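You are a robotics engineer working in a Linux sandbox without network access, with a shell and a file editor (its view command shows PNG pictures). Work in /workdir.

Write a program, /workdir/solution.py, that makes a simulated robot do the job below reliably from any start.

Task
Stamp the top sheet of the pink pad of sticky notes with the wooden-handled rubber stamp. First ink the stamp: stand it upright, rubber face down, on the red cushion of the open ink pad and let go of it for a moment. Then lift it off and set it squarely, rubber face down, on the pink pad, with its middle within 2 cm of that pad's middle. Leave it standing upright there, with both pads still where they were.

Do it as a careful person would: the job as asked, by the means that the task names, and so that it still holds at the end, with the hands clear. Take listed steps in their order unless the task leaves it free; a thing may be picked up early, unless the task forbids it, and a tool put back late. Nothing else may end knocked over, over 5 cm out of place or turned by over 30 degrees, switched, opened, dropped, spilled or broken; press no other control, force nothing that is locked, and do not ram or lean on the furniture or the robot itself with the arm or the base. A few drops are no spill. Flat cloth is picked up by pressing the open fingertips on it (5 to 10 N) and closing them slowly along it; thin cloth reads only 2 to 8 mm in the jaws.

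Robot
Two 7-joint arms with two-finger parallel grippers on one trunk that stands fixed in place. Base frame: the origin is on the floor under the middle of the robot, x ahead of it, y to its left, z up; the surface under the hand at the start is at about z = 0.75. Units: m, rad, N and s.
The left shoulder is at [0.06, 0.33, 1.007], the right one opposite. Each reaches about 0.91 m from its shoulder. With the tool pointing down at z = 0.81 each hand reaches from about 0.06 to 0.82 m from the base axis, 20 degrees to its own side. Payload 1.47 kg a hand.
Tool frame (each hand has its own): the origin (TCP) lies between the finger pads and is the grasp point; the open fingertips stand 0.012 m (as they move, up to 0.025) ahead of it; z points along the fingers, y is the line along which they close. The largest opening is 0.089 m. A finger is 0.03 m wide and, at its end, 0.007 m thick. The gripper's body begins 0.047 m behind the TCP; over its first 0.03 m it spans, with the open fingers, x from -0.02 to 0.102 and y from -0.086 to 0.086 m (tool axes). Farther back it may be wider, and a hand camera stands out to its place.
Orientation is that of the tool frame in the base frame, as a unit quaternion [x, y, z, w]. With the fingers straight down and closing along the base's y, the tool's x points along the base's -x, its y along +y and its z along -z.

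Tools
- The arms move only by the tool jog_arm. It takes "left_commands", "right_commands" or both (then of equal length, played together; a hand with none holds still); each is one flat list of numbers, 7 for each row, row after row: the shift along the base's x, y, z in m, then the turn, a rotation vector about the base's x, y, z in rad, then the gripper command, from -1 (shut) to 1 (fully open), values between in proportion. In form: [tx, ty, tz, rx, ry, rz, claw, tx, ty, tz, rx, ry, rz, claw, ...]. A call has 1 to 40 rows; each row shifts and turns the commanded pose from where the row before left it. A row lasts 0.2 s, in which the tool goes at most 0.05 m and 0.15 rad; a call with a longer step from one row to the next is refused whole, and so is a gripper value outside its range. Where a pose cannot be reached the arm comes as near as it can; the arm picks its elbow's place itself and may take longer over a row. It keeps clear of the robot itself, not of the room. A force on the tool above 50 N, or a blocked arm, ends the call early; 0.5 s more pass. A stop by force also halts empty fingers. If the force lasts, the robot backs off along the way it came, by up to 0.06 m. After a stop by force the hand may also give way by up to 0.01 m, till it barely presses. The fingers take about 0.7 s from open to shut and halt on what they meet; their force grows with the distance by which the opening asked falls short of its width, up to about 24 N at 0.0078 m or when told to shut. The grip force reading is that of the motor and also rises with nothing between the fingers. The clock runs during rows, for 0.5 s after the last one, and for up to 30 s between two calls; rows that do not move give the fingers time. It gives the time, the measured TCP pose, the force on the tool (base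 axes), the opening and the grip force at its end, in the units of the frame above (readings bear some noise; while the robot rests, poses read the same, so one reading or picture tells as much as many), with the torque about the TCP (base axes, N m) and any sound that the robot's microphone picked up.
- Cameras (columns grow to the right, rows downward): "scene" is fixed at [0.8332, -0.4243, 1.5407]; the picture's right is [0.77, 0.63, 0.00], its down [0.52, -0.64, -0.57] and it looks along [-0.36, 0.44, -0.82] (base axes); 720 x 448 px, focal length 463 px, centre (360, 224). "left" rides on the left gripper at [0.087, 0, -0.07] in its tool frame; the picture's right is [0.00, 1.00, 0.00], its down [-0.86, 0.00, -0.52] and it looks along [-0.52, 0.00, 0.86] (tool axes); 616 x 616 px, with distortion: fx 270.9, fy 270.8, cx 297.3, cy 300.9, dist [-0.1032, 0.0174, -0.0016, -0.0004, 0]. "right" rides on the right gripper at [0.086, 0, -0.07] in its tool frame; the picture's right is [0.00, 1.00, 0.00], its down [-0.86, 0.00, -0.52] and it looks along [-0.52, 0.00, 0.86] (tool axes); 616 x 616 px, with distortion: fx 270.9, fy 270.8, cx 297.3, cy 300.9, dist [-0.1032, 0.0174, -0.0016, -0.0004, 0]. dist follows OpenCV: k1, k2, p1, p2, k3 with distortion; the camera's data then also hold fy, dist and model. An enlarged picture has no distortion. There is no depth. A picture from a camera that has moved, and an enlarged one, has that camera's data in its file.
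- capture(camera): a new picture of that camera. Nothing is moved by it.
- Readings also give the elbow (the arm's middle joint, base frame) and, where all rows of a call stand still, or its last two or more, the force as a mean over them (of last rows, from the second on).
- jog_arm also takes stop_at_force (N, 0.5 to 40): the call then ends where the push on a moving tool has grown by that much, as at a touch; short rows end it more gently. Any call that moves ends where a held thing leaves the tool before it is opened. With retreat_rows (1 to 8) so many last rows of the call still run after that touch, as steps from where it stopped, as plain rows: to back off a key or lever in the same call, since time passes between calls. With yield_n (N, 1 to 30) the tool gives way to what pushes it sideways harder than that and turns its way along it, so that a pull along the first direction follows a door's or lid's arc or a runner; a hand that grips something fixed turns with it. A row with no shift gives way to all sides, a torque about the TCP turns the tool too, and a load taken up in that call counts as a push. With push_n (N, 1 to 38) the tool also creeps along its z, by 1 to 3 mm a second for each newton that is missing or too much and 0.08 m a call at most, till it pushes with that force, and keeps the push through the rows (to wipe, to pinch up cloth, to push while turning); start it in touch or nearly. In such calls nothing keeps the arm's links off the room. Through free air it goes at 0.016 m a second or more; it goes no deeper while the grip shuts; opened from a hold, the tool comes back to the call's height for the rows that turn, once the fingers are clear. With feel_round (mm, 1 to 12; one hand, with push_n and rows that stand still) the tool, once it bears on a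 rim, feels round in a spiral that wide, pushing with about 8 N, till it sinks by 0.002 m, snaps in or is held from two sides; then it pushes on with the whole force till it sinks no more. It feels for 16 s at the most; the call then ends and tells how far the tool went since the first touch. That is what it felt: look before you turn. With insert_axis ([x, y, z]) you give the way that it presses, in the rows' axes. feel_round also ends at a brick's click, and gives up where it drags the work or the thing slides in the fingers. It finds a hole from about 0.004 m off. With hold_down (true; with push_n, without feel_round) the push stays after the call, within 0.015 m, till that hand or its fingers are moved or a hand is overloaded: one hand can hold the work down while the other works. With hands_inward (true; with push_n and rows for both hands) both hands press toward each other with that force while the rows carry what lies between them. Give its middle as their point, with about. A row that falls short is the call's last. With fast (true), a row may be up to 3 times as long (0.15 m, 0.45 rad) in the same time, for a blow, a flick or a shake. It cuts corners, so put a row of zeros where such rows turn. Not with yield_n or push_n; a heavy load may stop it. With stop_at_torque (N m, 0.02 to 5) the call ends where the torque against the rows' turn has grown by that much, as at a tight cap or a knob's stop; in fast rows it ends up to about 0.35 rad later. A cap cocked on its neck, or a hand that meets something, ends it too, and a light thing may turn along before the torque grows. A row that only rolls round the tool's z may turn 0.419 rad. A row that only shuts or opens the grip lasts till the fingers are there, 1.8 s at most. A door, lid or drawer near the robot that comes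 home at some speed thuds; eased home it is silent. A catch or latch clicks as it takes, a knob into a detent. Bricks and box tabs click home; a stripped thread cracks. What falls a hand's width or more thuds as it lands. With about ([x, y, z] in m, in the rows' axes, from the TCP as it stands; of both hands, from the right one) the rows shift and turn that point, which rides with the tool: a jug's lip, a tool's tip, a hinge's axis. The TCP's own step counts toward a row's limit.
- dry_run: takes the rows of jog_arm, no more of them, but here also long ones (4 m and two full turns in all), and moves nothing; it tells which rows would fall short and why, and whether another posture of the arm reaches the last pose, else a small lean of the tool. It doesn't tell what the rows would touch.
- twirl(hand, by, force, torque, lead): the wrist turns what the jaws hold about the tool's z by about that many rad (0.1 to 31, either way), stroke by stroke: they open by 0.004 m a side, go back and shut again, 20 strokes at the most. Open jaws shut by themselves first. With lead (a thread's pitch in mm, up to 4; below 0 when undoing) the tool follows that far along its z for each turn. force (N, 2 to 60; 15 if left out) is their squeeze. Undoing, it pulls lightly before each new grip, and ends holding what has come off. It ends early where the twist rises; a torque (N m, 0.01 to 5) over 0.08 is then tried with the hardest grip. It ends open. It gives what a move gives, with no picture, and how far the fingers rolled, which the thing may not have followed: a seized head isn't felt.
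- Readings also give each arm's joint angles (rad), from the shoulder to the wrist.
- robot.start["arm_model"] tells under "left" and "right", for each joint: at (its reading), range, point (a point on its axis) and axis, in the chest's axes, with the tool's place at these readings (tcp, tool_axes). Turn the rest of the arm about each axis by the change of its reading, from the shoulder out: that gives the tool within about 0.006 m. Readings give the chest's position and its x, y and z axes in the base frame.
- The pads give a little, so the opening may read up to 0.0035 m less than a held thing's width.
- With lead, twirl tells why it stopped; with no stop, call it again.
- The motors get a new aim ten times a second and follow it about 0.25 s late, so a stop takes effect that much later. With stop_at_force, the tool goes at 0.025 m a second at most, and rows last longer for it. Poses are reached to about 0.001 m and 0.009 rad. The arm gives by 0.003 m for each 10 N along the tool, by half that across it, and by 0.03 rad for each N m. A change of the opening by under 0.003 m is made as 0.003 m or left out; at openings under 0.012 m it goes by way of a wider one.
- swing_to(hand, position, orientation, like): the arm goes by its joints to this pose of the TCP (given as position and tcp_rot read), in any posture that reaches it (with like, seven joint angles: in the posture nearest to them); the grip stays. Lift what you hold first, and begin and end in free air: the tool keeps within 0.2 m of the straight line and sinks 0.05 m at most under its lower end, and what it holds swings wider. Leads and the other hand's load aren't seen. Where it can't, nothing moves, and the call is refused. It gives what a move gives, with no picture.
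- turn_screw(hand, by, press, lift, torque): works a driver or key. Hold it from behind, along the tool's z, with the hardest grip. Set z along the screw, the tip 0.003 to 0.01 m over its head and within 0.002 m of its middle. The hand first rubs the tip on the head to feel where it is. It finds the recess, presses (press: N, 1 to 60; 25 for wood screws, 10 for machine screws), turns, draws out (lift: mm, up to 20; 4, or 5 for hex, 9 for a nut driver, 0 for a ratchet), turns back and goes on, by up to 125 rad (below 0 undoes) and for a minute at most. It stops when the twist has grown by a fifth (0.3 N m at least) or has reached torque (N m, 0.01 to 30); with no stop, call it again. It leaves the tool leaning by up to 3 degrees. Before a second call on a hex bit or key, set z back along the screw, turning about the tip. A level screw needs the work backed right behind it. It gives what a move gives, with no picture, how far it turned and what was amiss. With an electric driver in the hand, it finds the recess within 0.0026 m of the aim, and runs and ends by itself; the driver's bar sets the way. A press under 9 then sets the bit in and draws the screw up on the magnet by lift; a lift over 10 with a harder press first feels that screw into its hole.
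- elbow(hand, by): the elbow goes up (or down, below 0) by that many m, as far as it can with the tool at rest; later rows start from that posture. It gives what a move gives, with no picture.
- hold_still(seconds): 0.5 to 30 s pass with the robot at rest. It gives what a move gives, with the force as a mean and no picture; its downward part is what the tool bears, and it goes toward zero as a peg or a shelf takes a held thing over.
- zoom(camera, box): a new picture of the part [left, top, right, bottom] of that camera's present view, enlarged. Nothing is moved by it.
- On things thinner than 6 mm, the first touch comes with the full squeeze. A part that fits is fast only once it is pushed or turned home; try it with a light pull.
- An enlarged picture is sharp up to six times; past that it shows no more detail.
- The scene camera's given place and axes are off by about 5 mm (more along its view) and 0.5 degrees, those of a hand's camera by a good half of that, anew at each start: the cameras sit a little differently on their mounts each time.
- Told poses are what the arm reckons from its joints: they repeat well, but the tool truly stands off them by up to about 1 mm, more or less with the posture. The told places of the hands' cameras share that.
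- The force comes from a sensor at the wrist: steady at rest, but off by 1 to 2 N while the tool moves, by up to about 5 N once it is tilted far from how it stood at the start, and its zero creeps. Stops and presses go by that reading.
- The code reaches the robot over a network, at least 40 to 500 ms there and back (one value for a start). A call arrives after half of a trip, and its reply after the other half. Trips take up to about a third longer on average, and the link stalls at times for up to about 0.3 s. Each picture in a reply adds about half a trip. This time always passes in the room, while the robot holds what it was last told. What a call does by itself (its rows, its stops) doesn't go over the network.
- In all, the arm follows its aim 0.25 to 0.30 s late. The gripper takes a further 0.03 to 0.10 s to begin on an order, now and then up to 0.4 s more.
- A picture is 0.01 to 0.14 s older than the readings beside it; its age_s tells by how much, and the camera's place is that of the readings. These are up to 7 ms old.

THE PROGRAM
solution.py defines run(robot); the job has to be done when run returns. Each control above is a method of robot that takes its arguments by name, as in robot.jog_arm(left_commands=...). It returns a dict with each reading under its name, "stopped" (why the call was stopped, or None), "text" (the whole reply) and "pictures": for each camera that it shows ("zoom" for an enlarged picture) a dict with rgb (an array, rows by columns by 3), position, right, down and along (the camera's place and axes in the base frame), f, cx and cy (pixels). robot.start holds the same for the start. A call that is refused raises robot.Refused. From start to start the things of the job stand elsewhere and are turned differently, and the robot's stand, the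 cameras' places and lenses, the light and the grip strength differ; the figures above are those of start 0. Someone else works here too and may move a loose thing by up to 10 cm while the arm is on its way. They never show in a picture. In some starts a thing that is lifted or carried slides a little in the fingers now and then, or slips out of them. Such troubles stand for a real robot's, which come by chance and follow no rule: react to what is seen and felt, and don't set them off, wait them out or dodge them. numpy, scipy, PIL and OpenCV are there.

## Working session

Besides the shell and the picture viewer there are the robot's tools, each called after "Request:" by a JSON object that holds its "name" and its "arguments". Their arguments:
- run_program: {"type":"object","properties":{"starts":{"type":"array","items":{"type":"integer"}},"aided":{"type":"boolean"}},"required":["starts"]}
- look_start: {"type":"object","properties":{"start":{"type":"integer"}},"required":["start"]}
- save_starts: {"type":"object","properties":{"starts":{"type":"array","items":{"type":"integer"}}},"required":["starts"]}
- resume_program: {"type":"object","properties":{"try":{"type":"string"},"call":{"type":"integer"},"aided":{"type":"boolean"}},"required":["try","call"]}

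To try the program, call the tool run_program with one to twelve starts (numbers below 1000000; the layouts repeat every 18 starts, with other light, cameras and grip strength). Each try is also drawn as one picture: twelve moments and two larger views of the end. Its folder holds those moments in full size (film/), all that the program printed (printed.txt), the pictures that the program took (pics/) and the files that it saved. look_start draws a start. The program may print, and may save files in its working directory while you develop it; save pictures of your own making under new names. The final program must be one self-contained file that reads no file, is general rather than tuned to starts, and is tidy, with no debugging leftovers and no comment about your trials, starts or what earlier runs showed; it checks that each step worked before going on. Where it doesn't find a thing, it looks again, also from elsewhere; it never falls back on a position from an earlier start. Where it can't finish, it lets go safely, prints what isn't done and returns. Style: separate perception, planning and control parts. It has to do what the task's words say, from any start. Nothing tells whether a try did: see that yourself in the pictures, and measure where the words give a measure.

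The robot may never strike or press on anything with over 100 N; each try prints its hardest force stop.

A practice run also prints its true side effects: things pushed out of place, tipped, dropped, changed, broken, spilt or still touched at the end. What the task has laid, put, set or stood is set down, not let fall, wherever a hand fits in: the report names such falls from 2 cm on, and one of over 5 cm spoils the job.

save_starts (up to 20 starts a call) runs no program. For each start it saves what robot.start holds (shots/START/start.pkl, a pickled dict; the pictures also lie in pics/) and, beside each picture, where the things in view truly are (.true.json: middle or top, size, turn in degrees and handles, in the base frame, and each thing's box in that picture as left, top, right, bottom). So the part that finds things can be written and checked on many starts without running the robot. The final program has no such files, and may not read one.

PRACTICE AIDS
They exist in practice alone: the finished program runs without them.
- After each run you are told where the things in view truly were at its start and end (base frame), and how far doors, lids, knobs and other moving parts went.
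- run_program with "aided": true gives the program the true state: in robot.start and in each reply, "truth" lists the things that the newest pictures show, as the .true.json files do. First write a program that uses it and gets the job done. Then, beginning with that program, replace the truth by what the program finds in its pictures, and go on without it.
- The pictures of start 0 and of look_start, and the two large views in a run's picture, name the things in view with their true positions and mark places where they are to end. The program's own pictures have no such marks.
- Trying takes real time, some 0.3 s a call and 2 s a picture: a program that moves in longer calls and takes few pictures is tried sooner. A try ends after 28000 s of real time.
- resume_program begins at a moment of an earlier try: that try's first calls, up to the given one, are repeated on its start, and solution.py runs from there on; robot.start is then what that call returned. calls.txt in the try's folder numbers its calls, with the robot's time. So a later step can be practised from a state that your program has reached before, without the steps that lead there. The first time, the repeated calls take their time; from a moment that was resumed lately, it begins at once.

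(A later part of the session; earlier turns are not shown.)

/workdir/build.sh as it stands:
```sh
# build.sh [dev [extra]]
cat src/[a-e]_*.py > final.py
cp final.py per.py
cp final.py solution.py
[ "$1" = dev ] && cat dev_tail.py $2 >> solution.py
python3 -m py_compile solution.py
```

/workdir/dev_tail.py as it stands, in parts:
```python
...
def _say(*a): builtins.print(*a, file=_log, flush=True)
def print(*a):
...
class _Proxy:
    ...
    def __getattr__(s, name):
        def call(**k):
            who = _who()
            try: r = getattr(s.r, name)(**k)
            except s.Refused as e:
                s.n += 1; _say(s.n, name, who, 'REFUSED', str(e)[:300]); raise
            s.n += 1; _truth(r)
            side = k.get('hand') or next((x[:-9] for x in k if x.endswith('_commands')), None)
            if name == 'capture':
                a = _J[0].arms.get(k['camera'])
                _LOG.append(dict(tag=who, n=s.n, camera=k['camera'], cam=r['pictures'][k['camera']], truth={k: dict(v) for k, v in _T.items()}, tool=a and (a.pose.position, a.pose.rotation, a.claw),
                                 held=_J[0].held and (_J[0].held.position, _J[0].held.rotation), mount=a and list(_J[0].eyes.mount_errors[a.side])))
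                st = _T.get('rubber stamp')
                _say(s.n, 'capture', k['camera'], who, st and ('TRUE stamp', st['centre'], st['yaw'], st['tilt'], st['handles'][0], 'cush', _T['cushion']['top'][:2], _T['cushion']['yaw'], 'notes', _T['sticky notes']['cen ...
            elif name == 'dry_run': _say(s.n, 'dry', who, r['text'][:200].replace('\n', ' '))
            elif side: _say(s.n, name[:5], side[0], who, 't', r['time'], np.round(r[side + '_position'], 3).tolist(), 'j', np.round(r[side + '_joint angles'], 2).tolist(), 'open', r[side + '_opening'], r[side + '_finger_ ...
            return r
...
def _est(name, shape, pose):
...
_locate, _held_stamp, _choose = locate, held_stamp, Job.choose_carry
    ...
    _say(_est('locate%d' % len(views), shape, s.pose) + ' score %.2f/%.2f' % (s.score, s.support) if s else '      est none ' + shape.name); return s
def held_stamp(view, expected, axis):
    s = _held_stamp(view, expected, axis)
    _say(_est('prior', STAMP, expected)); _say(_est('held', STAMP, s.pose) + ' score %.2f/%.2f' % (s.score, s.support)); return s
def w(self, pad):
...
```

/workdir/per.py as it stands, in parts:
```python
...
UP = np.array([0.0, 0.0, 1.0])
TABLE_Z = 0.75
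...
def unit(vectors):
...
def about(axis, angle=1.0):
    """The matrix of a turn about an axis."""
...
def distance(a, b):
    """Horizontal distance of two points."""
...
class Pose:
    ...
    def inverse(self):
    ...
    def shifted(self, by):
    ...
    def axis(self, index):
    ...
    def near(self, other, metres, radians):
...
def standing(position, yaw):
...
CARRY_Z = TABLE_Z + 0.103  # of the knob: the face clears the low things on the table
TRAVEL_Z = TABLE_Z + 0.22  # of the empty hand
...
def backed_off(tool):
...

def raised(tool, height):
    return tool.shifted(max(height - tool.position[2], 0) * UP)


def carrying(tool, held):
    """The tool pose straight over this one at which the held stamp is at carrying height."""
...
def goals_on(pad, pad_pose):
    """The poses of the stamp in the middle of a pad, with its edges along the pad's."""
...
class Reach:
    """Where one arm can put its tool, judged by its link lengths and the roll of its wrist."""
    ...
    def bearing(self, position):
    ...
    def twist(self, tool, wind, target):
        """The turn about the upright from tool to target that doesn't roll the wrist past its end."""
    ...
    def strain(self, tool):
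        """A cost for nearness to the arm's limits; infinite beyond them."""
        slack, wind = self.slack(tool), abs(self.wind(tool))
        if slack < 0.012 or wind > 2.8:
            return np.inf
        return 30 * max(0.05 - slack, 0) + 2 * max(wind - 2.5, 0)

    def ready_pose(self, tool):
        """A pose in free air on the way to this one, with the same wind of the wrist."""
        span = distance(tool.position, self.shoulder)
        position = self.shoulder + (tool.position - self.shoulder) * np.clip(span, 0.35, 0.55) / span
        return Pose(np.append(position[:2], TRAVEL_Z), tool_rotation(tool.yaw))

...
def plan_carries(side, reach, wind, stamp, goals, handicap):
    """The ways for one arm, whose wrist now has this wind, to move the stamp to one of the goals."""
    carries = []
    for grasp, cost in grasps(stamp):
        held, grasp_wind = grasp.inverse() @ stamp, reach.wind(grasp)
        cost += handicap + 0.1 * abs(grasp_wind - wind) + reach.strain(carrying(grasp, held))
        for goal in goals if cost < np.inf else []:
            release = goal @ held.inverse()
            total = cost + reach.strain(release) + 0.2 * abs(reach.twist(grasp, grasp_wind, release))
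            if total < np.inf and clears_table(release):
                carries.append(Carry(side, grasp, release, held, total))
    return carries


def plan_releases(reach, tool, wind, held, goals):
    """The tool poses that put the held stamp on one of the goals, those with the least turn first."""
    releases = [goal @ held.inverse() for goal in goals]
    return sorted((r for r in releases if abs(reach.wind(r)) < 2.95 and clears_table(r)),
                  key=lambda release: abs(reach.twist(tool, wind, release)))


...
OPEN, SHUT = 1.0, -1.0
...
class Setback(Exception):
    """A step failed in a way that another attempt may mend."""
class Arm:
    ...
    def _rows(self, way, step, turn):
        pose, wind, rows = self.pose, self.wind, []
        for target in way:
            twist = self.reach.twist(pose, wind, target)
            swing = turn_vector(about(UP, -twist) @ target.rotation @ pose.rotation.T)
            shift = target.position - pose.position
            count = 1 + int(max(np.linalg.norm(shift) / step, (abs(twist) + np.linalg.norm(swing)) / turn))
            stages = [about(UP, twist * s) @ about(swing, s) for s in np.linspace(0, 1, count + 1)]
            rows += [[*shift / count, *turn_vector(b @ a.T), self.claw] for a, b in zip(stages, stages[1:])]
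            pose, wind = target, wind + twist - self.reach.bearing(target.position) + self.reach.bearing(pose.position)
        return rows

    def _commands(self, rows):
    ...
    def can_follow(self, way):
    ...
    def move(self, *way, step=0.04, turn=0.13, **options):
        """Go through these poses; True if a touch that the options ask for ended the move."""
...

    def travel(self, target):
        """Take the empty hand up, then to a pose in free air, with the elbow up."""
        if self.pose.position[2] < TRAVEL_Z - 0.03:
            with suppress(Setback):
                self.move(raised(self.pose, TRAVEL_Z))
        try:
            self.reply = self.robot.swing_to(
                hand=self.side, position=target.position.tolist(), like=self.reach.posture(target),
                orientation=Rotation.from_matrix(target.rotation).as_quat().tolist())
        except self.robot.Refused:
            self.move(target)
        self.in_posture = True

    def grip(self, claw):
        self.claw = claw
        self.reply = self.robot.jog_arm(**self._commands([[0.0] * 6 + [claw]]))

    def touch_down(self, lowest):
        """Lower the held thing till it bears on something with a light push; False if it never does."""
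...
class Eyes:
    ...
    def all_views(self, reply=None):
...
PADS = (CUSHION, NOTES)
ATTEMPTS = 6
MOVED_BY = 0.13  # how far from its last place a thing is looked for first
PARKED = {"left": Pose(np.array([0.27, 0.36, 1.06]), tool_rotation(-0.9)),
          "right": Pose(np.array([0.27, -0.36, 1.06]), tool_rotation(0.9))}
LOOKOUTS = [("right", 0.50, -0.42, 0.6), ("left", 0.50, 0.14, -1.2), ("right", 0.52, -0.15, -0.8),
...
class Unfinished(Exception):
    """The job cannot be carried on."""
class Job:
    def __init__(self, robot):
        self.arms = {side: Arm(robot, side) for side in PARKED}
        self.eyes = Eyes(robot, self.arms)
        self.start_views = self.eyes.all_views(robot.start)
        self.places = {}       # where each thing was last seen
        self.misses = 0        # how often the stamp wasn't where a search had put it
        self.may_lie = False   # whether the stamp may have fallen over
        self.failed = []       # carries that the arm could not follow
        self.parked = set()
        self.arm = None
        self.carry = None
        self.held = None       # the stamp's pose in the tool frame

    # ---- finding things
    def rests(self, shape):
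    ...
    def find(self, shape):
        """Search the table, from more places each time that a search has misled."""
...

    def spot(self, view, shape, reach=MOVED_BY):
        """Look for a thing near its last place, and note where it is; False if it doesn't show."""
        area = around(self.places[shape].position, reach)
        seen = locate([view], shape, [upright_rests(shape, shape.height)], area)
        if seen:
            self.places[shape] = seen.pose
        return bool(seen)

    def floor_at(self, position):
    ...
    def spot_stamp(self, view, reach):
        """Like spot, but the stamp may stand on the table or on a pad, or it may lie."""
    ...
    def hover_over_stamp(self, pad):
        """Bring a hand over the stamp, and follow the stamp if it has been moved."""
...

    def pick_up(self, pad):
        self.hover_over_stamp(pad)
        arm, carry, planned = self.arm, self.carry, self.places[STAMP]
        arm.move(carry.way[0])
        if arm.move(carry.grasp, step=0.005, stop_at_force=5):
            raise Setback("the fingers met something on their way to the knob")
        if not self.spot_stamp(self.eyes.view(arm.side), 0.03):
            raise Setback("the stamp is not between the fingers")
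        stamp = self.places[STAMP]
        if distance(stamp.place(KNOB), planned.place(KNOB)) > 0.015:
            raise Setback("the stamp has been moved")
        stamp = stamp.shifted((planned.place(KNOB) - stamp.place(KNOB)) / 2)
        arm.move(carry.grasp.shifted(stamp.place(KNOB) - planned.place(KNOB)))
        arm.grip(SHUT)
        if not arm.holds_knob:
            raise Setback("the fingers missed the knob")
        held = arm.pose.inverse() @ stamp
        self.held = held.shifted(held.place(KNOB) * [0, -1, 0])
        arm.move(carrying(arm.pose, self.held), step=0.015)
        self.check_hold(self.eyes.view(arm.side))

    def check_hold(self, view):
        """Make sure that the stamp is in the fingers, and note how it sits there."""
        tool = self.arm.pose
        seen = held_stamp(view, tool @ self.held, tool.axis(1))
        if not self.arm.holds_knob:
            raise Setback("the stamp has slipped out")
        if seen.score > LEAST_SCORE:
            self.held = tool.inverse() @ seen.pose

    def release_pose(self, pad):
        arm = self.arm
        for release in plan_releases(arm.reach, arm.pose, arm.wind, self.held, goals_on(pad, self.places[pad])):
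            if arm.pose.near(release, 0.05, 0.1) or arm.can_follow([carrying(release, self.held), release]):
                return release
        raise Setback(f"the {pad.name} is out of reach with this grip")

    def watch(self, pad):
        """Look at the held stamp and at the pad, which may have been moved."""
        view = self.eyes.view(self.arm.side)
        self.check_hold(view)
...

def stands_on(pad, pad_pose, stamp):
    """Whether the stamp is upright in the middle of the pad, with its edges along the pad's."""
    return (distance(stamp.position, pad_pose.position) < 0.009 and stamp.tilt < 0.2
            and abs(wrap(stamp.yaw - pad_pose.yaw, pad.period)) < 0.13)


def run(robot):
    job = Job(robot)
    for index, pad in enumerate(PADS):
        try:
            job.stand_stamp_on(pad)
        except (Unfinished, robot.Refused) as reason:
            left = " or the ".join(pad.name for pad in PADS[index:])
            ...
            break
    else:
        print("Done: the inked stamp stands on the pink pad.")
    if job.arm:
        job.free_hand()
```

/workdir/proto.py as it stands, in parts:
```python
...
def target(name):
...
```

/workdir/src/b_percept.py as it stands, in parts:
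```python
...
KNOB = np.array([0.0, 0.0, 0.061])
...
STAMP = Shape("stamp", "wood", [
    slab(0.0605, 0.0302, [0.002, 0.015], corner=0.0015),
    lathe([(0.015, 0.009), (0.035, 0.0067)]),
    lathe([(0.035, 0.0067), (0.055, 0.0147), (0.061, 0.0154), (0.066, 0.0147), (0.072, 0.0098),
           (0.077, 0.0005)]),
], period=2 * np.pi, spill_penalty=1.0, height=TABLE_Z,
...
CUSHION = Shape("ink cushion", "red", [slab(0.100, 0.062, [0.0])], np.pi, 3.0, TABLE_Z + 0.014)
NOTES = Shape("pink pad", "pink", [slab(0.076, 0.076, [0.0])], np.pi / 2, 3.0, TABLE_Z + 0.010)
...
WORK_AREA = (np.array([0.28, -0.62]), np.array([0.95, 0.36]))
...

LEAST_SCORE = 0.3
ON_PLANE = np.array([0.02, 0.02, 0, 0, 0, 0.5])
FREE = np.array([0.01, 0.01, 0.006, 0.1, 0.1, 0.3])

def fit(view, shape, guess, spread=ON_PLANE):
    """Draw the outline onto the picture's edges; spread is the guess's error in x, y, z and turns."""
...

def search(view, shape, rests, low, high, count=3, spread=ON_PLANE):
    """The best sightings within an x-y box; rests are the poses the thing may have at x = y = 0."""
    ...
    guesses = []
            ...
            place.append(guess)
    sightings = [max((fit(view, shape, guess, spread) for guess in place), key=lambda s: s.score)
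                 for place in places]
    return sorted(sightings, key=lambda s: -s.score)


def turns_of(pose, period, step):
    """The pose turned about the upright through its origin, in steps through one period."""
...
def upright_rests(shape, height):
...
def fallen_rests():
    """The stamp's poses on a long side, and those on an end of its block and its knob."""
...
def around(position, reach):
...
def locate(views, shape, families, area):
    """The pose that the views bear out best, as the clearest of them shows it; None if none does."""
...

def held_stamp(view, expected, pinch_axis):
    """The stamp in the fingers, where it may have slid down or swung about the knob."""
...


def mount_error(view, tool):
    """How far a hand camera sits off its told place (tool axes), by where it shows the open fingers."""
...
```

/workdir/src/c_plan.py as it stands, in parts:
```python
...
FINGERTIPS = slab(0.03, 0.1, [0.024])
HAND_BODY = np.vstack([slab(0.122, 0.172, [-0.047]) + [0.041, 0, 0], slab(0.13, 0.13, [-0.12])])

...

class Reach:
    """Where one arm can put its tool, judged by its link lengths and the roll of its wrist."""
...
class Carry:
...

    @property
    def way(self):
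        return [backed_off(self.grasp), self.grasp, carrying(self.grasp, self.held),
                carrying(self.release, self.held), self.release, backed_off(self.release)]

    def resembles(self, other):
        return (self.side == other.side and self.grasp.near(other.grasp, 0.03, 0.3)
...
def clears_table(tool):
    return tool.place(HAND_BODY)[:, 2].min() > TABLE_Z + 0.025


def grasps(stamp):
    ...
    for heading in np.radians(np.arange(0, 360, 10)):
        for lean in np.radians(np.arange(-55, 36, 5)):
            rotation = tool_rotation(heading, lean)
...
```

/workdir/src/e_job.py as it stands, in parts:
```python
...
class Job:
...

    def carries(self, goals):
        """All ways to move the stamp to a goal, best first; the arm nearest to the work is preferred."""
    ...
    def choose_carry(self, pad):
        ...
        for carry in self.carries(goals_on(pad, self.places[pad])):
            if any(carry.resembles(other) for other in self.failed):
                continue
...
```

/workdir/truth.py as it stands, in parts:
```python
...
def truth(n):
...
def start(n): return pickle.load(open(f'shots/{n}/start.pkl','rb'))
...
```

View /workdir/pics/m.png

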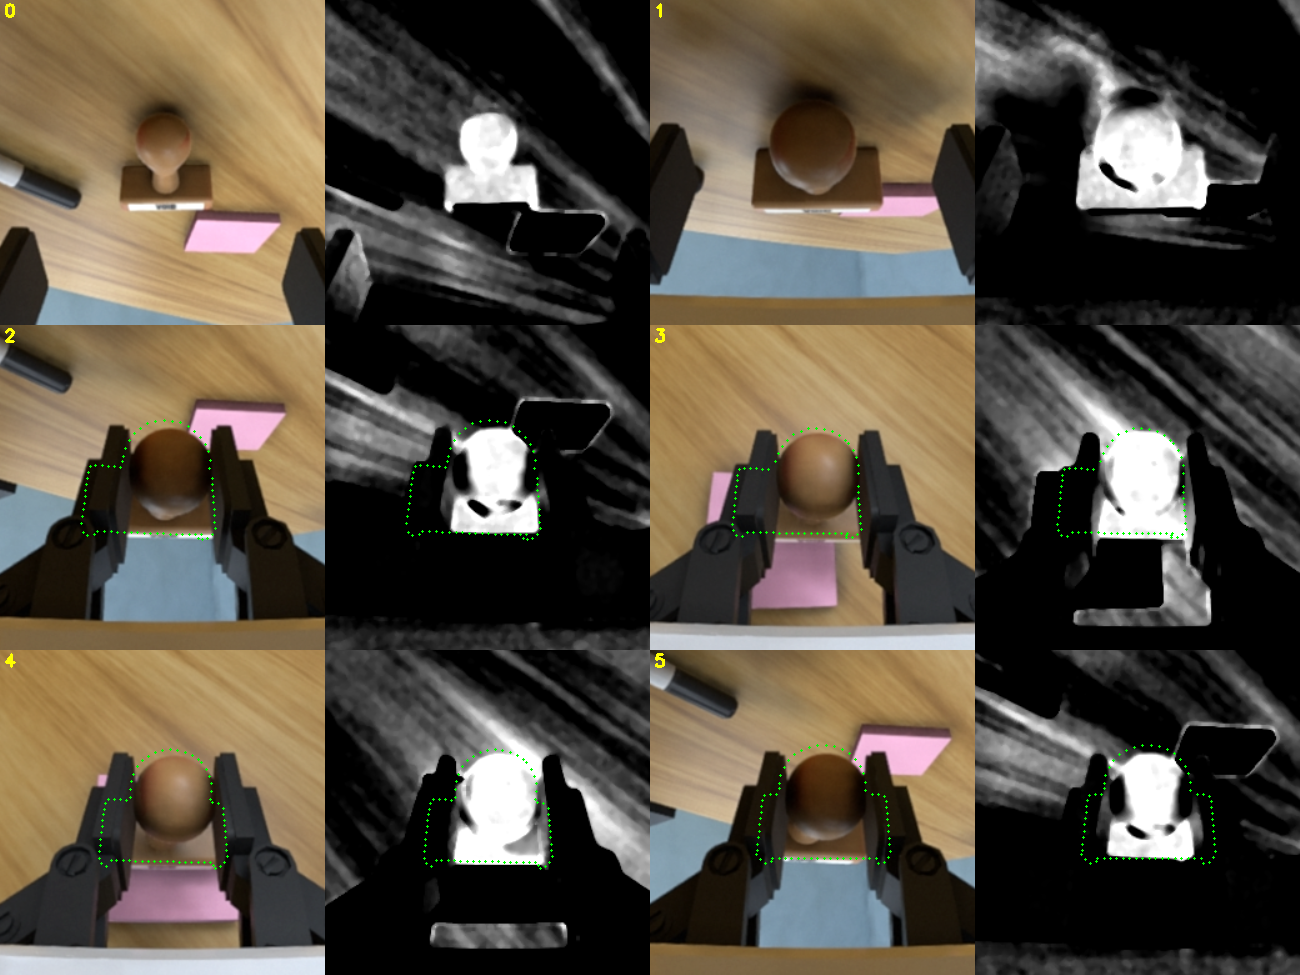

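```bash
cd /workdir && python3 - <<'E'
def sub(path,pairs):
    s=open(path).read()
    for a,b in pairs:
        assert s.count(a)==1,(path,a,s.count(a))
        s=s.replace(a,b)
    open(path,'w').write(s)
def between(path,a,b,new):
    s=open(path).read(); i=s.index(a); j=s.index(b,i); open(path,'w').write(s[:i]+new+s[j:])
between('src/b_percept.py','def held_stamp','def mount_error','''def held_stamp(view, gripped):
    """The stamp's pose in the fingers: as it was gripped, unless it is clearly seen to have slid."""
    slid = fit(view, STAMP, gripped, IN_FINGERS)
    if slid.score > CLEAR_SCORE and not slid.pose.near(gripped, 0.009, 0.11):
        return slid.pose
    kept = fit(view, STAMP, gripped, ON_PLANE / 4)
    return kept.pose if kept.score > CLEAR_SCORE else gripped


''')
sub('src/b_percept.py',[('FREE = np.array([0.01, 0.01, 0.006, 0.1, 0.1, 0.3])','IN_FINGERS = np.array([0.0003, 0.0003, 0.004, 0.1, 0.1, 0.1])'),
 ('LEAST_SCORE = 0.3\n','LEAST_SCORE, CLEAR_SCORE = 0.3, 0.45\n'),
 ('def search(view, shape, rests, low, high, count=3, spread=ON_PLANE):','def search(view, shape, rests, low, high, count=3):'),
 ('''    sightings = [max((fit(view, shape, guess, spread) for guess in place), key=lambda s: s.score)
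                 for place in places]
    return sorted(sightings, key=lambda s: -s.score)
''','''    return [max((fit(view, shape, guess) for guess in place), key=lambda s: s.score) for place in places]
''')])
sub('src/c_plan.py',[('''def raised(tool, height):
    return tool.shifted(max(height - tool.position[2], 0) * UP)


''',''),
('''        """A cost for nearness to the arm's limits; infinite beyond them."""
        slack, wind = self.slack(tool), abs(self.wind(tool))
''','''        """A cost for nearing the arm's limits at this pose or just off it; infinite beyond them."""
        slack = min(self.slack(tool.shifted(0.04 * UP)), self.slack(backed_off(tool)) + 0.01)
        wind = abs(self.wind(tool))
'''),
('''    def ready_pose(self''','''    def risen(self, tool):
        """The tool taken up to travelling height, and drawn in if the arm is too short for that."""
        tool = tool.shifted(max(TRAVEL_Z - tool.position[2], 0) * UP)
        inward = unit((self.shoulder - tool.position) * [1, 1, 0])
        return tool.shifted(1.3 * max(0.035 - self.slack(tool), 0) * inward)

    def ready_pose(self'''),
('reach.strain(carrying(grasp, held))','reach.strain(grasp)'),
('''    """The tool poses that put the held stamp on one of the goals, those with the least turn first."""''','''    """The tool poses that put the held stamp on one of the goals, the easiest first."""'''),
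('''key=lambda release: abs(reach.twist(tool, wind, release)))''','''key=lambda r: min(reach.strain(r), 3) + 0.2 * abs(reach.twist(tool, wind, r)))''')])
sub('src/d_control.py',[('''    def travel(self, target):
        """Take the empty hand up, then to a pose in free air, with the elbow up."""
        if self.pose.position[2] < TRAVEL_Z - 0.03:
            with suppress(Setback):
                self.move(raised(self.pose, TRAVEL_Z))
''','''    def rise(self):
        if self.pose.position[2] < TRAVEL_Z - 0.03:
            with suppress(Setback):
                self.move(self.reach.risen(self.pose))

    def travel(self, target):
        """Take the empty hand up, then to a pose in free air, with the elbow up."""
        self.rise()
'''),
('''            pose, wind = target, wind + twist - self.reach.bearing(target.position) + self.reach.bearing(pose.position)
''','''            wind += twist + self.reach.bearing(pose.position) - self.reach.bearing(target.position)
            pose = target
'''),
('''        self.claw = claw
        self.reply = self.robot.jog_arm(**self._commands([[0.0] * 6 + [claw]]))
''','''        if claw != self.claw:
            self.claw = claw
            self.reply = self.robot.jog_arm(**self._commands([[0.0] * 6 + [claw]]))
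''')])
between('src/e_job.py','    def pick_up(self','def stands_on','''    def pick_up(self, pad):
        self.hover_over_stamp(pad)
        arm, stamp = self.arm, self.places[STAMP]
        arm.move(backed_off(self.carry.grasp))
        if arm.move(self.carry.grasp, step=0.005, stop_at_force=5):
            raise Setback("the fingers met something on their way to the knob")
        seen = fit(self.eyes.view(arm.side), STAMP, stamp)
        if seen.score < LEAST_SCORE or distance(seen.pose.place(KNOB), stamp.place(KNOB)) > 0.01:
            raise Setback("the knob is not between the fingers")
        arm.grip(SHUT)
        if not arm.holds_knob:
            raise Setback("the fingers missed the knob")
        held = arm.pose.inverse() @ (seen.pose if seen.support > 0.6 else stamp)
        self.gripped = self.held = held.shifted(held.place(KNOB) * [0, -1, 0])  # the jaws centre the knob
        arm.move(carrying(arm.pose, self.held), step=0.015)

    def check_hold(self):
        """Make sure that the stamp is in the fingers and note how it sits there; gives the view."""
        arm = self.arm
        if not arm.holds_knob:
            raise Setback("the stamp has slipped out")
        view = self.eyes.view(arm.side)
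        self.held = arm.pose.inverse() @ held_stamp(view, arm.pose @ self.gripped)
        return view

    def release_pose(self, pad):
        arm, goals = self.arm, goals_on(pad, self.places[pad])
        for release in plan_releases(arm.reach, arm.pose, arm.wind, self.held, goals):
            if arm.pose.near(release, 0.05, 0.1) or arm.can_follow([carrying(release, self.held), release]):
                return release
        raise Setback(f"the {pad.name} is out of reach with this grip")

    def carry_over(self, tool):
        self.arm.move(carrying(self.arm.pose, self.held), carrying(tool, self.held), step=0.025, turn=0.1)

    def hover_over(self, pad):
        """Bring the stamp over the pad, following the pad if it has been moved; gives the release pose."""
        release = self.release_pose(pad)
        for _ in range(5):
            self.carry_over(release)
            if not self.spot(self.check_hold(), pad):
                seen = locate(self.eyes.all_views(), pad, self.rests(pad), WORK_AREA)
                if not seen:
                    del self.places[pad]
                    raise Setback(f"the {pad.name} is not where it was seen")
                self.places[pad] = seen.pose
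            release = self.release_pose(pad)
            if self.arm.pose.near(carrying(release, self.held), 0.02, 0.2):
                self.carry_over(release)
                return release
        raise Setback(f"the place of the {pad.name} stays unsure")

    def put_on(self, pad):
        """Set the held stamp down on the pad, and let go once the pad bears it."""
        for _ in range(3):
            release = self.hover_over(pad)
            # The first descent ends above the table, in case the pad has gone meanwhile.
            for overrun in (0.007, 0.02):
                bears = self.arm.touch_down(release.shifted(-overrun * UP))
                self.spot(self.check_hold(), pad, CLEAR_SCORE)
                if not stands_on(pad, self.places[pad], self.arm.pose @ self.held, leeway=1.5):
                    break
                if bears:
                    self.let_go()
                    return
        raise Setback(f"the stamp would not settle on the {pad.name}")

    def let_go(self):
        self.places[STAMP] = self.arm.pose @ self.held
        self.arm.grip(OPEN)
        with suppress(Setback):
            self.arm.move(backed_off(self.arm.pose), step=0.02)

    def check_standing(self, pad):
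        view = self.eyes.view(self.arm.side)
        if not (self.spot(view, pad) and self.spot_stamp(view, 0.03)
                and stands_on(pad, self.places[pad], self.places[STAMP])):
            raise Setback(f"the stamp does not stand in the middle of the {pad.name}")

    def free_hand(self):
        """Put a held stamp back where it was taken from, and take the hand up and open it."""
        arm = self.arm
        if arm is None:
            return
        if arm.holds_knob:
            with suppress(Setback):
                self.carry_over(self.carry.grasp)
            with suppress(Setback):
                arm.touch_down(arm.pose.shifted((TABLE_Z + 0.005 - CARRY_Z) * UP))
        if arm.holds_knob:
            self.let_go()
        arm.rise()
        arm.grip(OPEN)

    def stand_stamp_on(self, pad):
        self.may_lie, self.misses, self.failed = False, 0, []
        for _ in range(ATTEMPTS):
            try:
                for shape in (*PADS, STAMP):
                    if shape not in self.places:
                        self.find(shape)
                self.pick_up(pad)
                self.put_on(pad)
                self.check_standing(pad)
                return
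            except Setback as setback:
                print(f"Trying again: {setback}")
                if self.carry and not self.arm.in_posture:
                    self.failed.append(self.carry)
                self.may_lie = True
            finally:
                self.free_hand()
            self.places.pop(STAMP, None)
        raise Unfinished(f"{ATTEMPTS} attempts failed")


''')
sub('src/e_job.py',[('''def stands_on(pad, pad_pose, stamp):''','''def stands_on(pad, pad_pose, stamp, leeway=1.0):'''),
('''< 0.009 and stamp.tilt''','''< 0.009 * leeway and stamp.tilt'''),('''pad.period)) < 0.13)''','''pad.period)) < 0.13 * leeway)'''),
('''    if job.arm:
        job.free_hand()
''',''),
('''    def spot(self, view, shape, reach=MOVED_BY):
        """Look for a thing near its last place, and note where it is; False if it doesn't show."""
        area = around(self.places[shape].position, reach)
        seen = locate([view], shape, [upright_rests(shape, shape.height)], area)
        if seen:
            self.places[shape] = seen.pose
        return bool(seen)
''','''    def spot(self, view, pad, least_score=LEAST_SCORE):
        """Look for a pad near its last place, and note where it is; False if it doesn't show."""
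        seen = locate([view], pad, self.rests(pad), around(self.places[pad].position, MOVED_BY))
        if not seen or seen.score < least_score:
            return False
        self.places[pad] = seen.pose
        return True
'''),
('''        self.held = None       # the stamp's pose in the tool frame
''','''        self.gripped = None    # the stamp's pose in the tool frame as it was gripped
        self.held = None       # and as it was last seen
'''),
('[0.27, 0.36, 1.06]','[0.31, 0.40, 1.06]'),('[0.27, -0.36, 1.06]','[0.31, -0.40, 1.06]')])
sub('dev_tail.py',[('''def held_stamp(view, expected, axis):
    s = _held_stamp(view, expected, axis)
    _say(_est('prior', STAMP, expected)); _say(_est('held', STAMP, s.pose) + ' score %.2f/%.2f' % (s.score, s.support)); return s''','''def held_stamp(view, expected):
    s = _held_stamp(view, expected)
    _say(_est('prior', STAMP, expected)); _say(_est('held', STAMP, s)); return s'''),
("held=_J[0].held and (_J[0].held.position, _J[0].held.rotation)","held=_J[0].gripped and (_J[0].gripped.position, _J[0].gripped.rotation)")])
E
sh build.sh dev; cat > t11.py <<'E'
from per import *; from truth import *; import collections
rng=np.random.default_rng(1); cnt=collections.Counter()
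F=fallen_rests()
for n in range(18):
    s=start(n); T=truth(n); R={k:Reach(s,k) for k in('left','right')}
    st=np.array(T['rubber stamp']['centre'])
    P={CUSHION:standing(T['cushion']['top'],np.radians(T['cushion']['yaw'])),NOTES:standing(np.array(T['sticky notes']['centre'])+[0,0,.005],np.radians(T['sticky notes']['yaw']))}
    for pad,a in ((CUSHION,st),(NOTES,P[CUSHION].position)):
      for fam in (0,1):
        for k in range(4):
            u=rng.random(); p=(a*(1-u)+P[pad].position*u+rng.normal(0,.02,3))*[1,1,0]
            lie=F[fam][rng.integers(32)].shifted(p)
            ok=lambda goals:sorted((c for k in R for c in plan_carries(k,R[k],0,lie,goals,0)),key=lambda c:c.cost)
            C=ok(goals_on(pad,P[pad])); other=NOTES if pad is CUSHION else CUSHION
            if C: key='direct %s'%('steep' if 180-np.degrees(C[0].release.tilt)>50 and C[0].release.rotation[2,0]>0 else 'flip')
            elif ok(goals_on(other,P[other])): key='other pad'
            elif ok(turns_of(standing([*lie.place([0,0,.03])[:2],TABLE_Z],0),2*np.pi,np.pi/6)): key='table'
            else: key='none'
            cnt[pad.colour,fam,key]+=1
for k in sorted(cnt): print(k,cnt[k])
E
python3 t11.py
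```

```text
('pink', 0, 'direct flip') 48
('pink', 0, 'direct steep') 10
('pink', 0, 'none') 13
('pink', 0, 'other pad') 1
('pink', 1, 'none') 72
('red', 0, 'direct flip') 54
('red', 0, 'direct steep') 9
('red', 0, 'none') 8
('red', 0, 'table') 1
('red', 1, 'none') 72
```

```bash
cd /workdir && sed -i 's/slab(0.13, 0.13, \[-0.12\])/slab(0.11, 0.11, [-0.12])/' src/c_plan.py && for a in 80 86; do sed -i "s/np.cos(np.radians([0-9]*)):/np.cos(np.radians($a)):/" src/c_plan.py; sh build.sh dev; echo $a; python3 t11.py; done
```

```text
80
('pink', 0, 'direct flip') 48
('pink', 0, 'direct steep') 12
('pink', 0, 'none') 12
('pink', 1, 'none') 72
('red', 0, 'direct flip') 54
('red', 0, 'direct steep') 11
('red', 0, 'none') 6
('red', 0, 'table') 1
('red', 1, 'none') 72
86
('pink', 0, 'direct flip') 48
('pink', 0, 'direct steep') 16
('pink', 0, 'none') 5
('pink', 0, 'other pad') 3
('pink', 1, 'direct steep') 48
('pink', 1, 'none') 17
('pink', 1, 'other pad') 7
('red', 0, 'direct flip') 54
('red', 0, 'direct steep') 15
('red', 0, 'none') 2
('red', 0, 'table') 1
('red', 1, 'direct steep') 60
('red', 1, 'none') 10
('red', 1, 'other pad') 2
```

```bash
cd /workdir && cat > ed.py <<'E'
def sub(path,pairs):
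    s=open(path).read()
    for a,b in pairs:
        assert s.count(a)==1,(path,a,s.count(a))
        s=s.replace(a,b)
    open(path,'w').write(s)
def between(path,a,b,new):
    s=open(path).read(); i=s.index(a); j=s.index(b,i); open(path,'w').write(s[:i]+new+s[j:])
E
python3 - <<'E'
from ed import *
sub('src/c_plan.py',[('np.arange(-55, 36, 5)','np.arange(-65, 36, 5)'),
('if abs(along_y) > 0.3 or along_z > -np.cos(np.radians(86)):','if abs(along_y) > 0.3 or along_z > 0.6:'),
('''    return tool.place(HAND_BODY)[:, 2].min() > TABLE_Z + 0.025
''','''    return tool.axis(2)[2] < -0.3 and tool.place(HAND_BODY)[:, 2].min() > TABLE_Z + 0.025
'''),
('''class Reach:''','''def goals_facing(stamp, shoulder):
    """Poses of a fallen stamp, turned where it lies, from which that shoulder's arm can right it."""
    middle = stamp.place(KNOB / 2)
    turned = (stamp.turned(about(UP, yaw), middle) for yaw in np.radians(np.arange(0, 360, 15)))
    return [goal for goal in turned if unit(goal.axis(2)[:2]) @ unit((shoulder - middle)[:2]) > 0.8]


class Reach:'''),
('''    def resembles(self''','''    @property
    def ends_upright(self):
        return (self.release @ self.held).tilt < 0.1

    def resembles(self''')])
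between('src/e_job.py','    def carries(self','            if any(carry.resembles','''    def carries(self, pad):
        """Ways to move the stamp onto the pad, best first, and then ways to turn a fallen one round."""
        stamp = self.places[STAMP]
        nearest = min(self.arms.values(), key=lambda arm: max(
            distance(arm.reach.shoulder, place.position) for place in self.places.values()))
        choices = [goals_on(pad, self.places[pad])]
        if stamp.tilt > 1:
            choices.append(goals_facing(stamp, nearest.reach.shoulder))
        for goals in choices:
            yield from sorted((carry for side, arm in self.arms.items() for carry in plan_carries(
                side, arm.reach, arm.wind, stamp, goals, handicap=0.0 if arm is nearest else 1.5)),
                key=lambda carry: carry.cost)

    def choose_carry(self, pad):
        """The best carry that an arm can follow; that arm is left ready to begin it."""
        for carry in self.carries(pad):
''')
between('src/e_job.py','    def free_hand(self','    def stand_stamp_on','''    def put_aside(self, tool):
        """Lower the held stamp onto whatever is under this tool pose, and let go."""
        with suppress(Setback):
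            self.carry_over(tool)
        with suppress(Setback):
            self.arm.touch_down(self.arm.pose.shifted((TABLE_Z + 0.005 - CARRY_Z) * UP))
        if self.arm.holds_knob:
            self.let_go()

    def free_hand(self):
        """Put a held stamp back where it was taken from, and take the hand up and open it."""
        if self.arm is None:
            return
        if self.arm.holds_knob:
            self.put_aside(self.carry.grasp)
        self.arm.rise()
        self.arm.grip(OPEN)

''')
sub('src/e_job.py',[('''                self.put_on(pad)
''','''                if not self.carry.ends_upright:
                    self.put_aside(self.carry.release)
                    raise Setback("the fallen stamp had to be turned round first")
                self.put_on(pad)
''')])
E
cat > dev_topple.py <<'E'

# dev: lay the stamp down first, to practise righting it
_stand = Job.stand_stamp_on
def _topple(self, pad):
    if pad is CUSHION:
        rng = np.random.default_rng(int(self.arms['left'].pose.position[0] * 1e4))
        for s in (*PADS, STAMP): self.find(s)
        st = self.places[STAMP]; F = fallen_rests()
        for _ in range(50):
            lie = F[int(rng.random() < FAMILY1)][rng.integers(32)]
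            lie = lie.shifted((st.position - lie.place(KNOB / 2)) * [1, 1, 0] + 0.014 * UP)
            C = sorted((c for side, arm in self.arms.items() for c in plan_carries(side, arm.reach, arm.wind, st, [lie], 0)), key=lambda c: c.cost)
            if C: break
        self.carries = lambda pad: sorted((c for side, arm in self.arms.items() for c in plan_carries(side, arm.reach, arm.wind, self.places[STAMP], [lie], 0)), key=lambda c: c.cost)
        try:
            self.pick_up(pad); self.carry_over(self.carry.release); self.arm.move(self.carry.release, step=0.005, stop_at_force=3); self.let_go()
        except Setback as e: print('laying', e)
        self.free_hand(); del self.carries; self.places.pop(STAMP); _say('=========== LAID')
        self.rests = lambda shape: [upright_rests(shape, shape.height)] + (fallen_rests() if shape is STAMP else [])
        _pick = self.pick_up
        def pick(p):
            self.may_lie = self.may_lie or p is CUSHION; _pick(p)
        self.pick_up = pick
    _stand(self, pad)
Job.stand_stamp_on = _topple
FAMILY1 = 0.2
E
sh build.sh dev; sed -i "s/elif ok(goals_on(other,P\[other\])): key='other pad'/elif (D:=ok(goals_facing(lie,R['right'].shoulder))): key='turn '+str(bool([c for k in R for c in plan_carries(k,R[k],0,D[0].release@D[0].held,goals_on(pad,P[pad]),0)]))/" t11.py; python3 t11.py
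cat > summ.py <<'E'
import sys,glob,re,ast,numpy as np
for pat in sys.argv[1:]:
  for d in sorted(glob.glob(f'runs/{pat}'),key=lambda d:(d[:8],int(d.split('start')[1]))):
    L=open(d+'/log.txt').read().split('\n'); T=[(l.split()[0],l.split()[3],ast.literal_eval(l[l.index("('TRUE"):])) for l in L if "('TRUE" in l]
    notes=[]
    for (n0,w0,a),(n1,w1,b) in zip(T,T[1:]):
        for i,k in ((6,'cush'),(9,'notes')):
            m=np.hypot(*np.subtract(a[i],b[i]))
            if m>.003: notes.append(f'{k} moved {m:.3f}@{n1}')
        if w0.startswith('hover_over_stamp') and np.hypot(*np.subtract(a[1],b[1])[:2])>.004: notes.append(f'stamp moved@{n1}')
    f=[l for l in L if 'est locate3 stamp' in l][:1]; h=[l for l in L if 'est locate1 stamp' in l][:1]
    big=[l.split('est ')[1][:12]+l[l.index('ERR'):] for l in L if 'ERR' in l and 'locate3' not in l and np.abs(ast.literal_eval(re.search(r'ERR (\[.*?\])',l).group(1))).max()>6]
    ink=[b for n,w,b in T if w.startswith('check_standing')]
    off=['%d/%d°'%(1000*np.hypot(*np.subtract(b[1][:2],b[6] if b[1][2]>.801 else b[9])),abs((b[2]-(b[7] if b[1][2]>.801 else b[10])+45)%90-45)) for b in ink]
    tilts=[b[3] for n,w,b in T if w.startswith('check_hold')]
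    print(d[5:],'set',off,'held tilt',max(tilts or [0]),notes,[l[18:60] for l in L if l.startswith('>>> Try')],[l for l in L if 'Not done' in l or 'REFUSED' in l or 'fall short' in l][:2],'BIG',big[:3] if big else '')
E
```

```text
('pink', 0, 'direct flip') 48
('pink', 0, 'direct steep') 10
('pink', 0, 'none') 5
('pink', 0, 'turn True') 9
('pink', 1, 'direct flip') 39
('pink', 1, 'none') 4
('pink', 1, 'turn False') 6
('pink', 1, 'turn True') 23
('red', 0, 'direct flip') 56
('red', 0, 'direct steep') 8
('red', 0, 'none') 1
('red', 0, 'turn True') 7
('red', 1, 'direct flip') 52
('red', 1, 'none') 4
('red', 1, 'turn False') 2
('red', 1, 'turn True') 14
```

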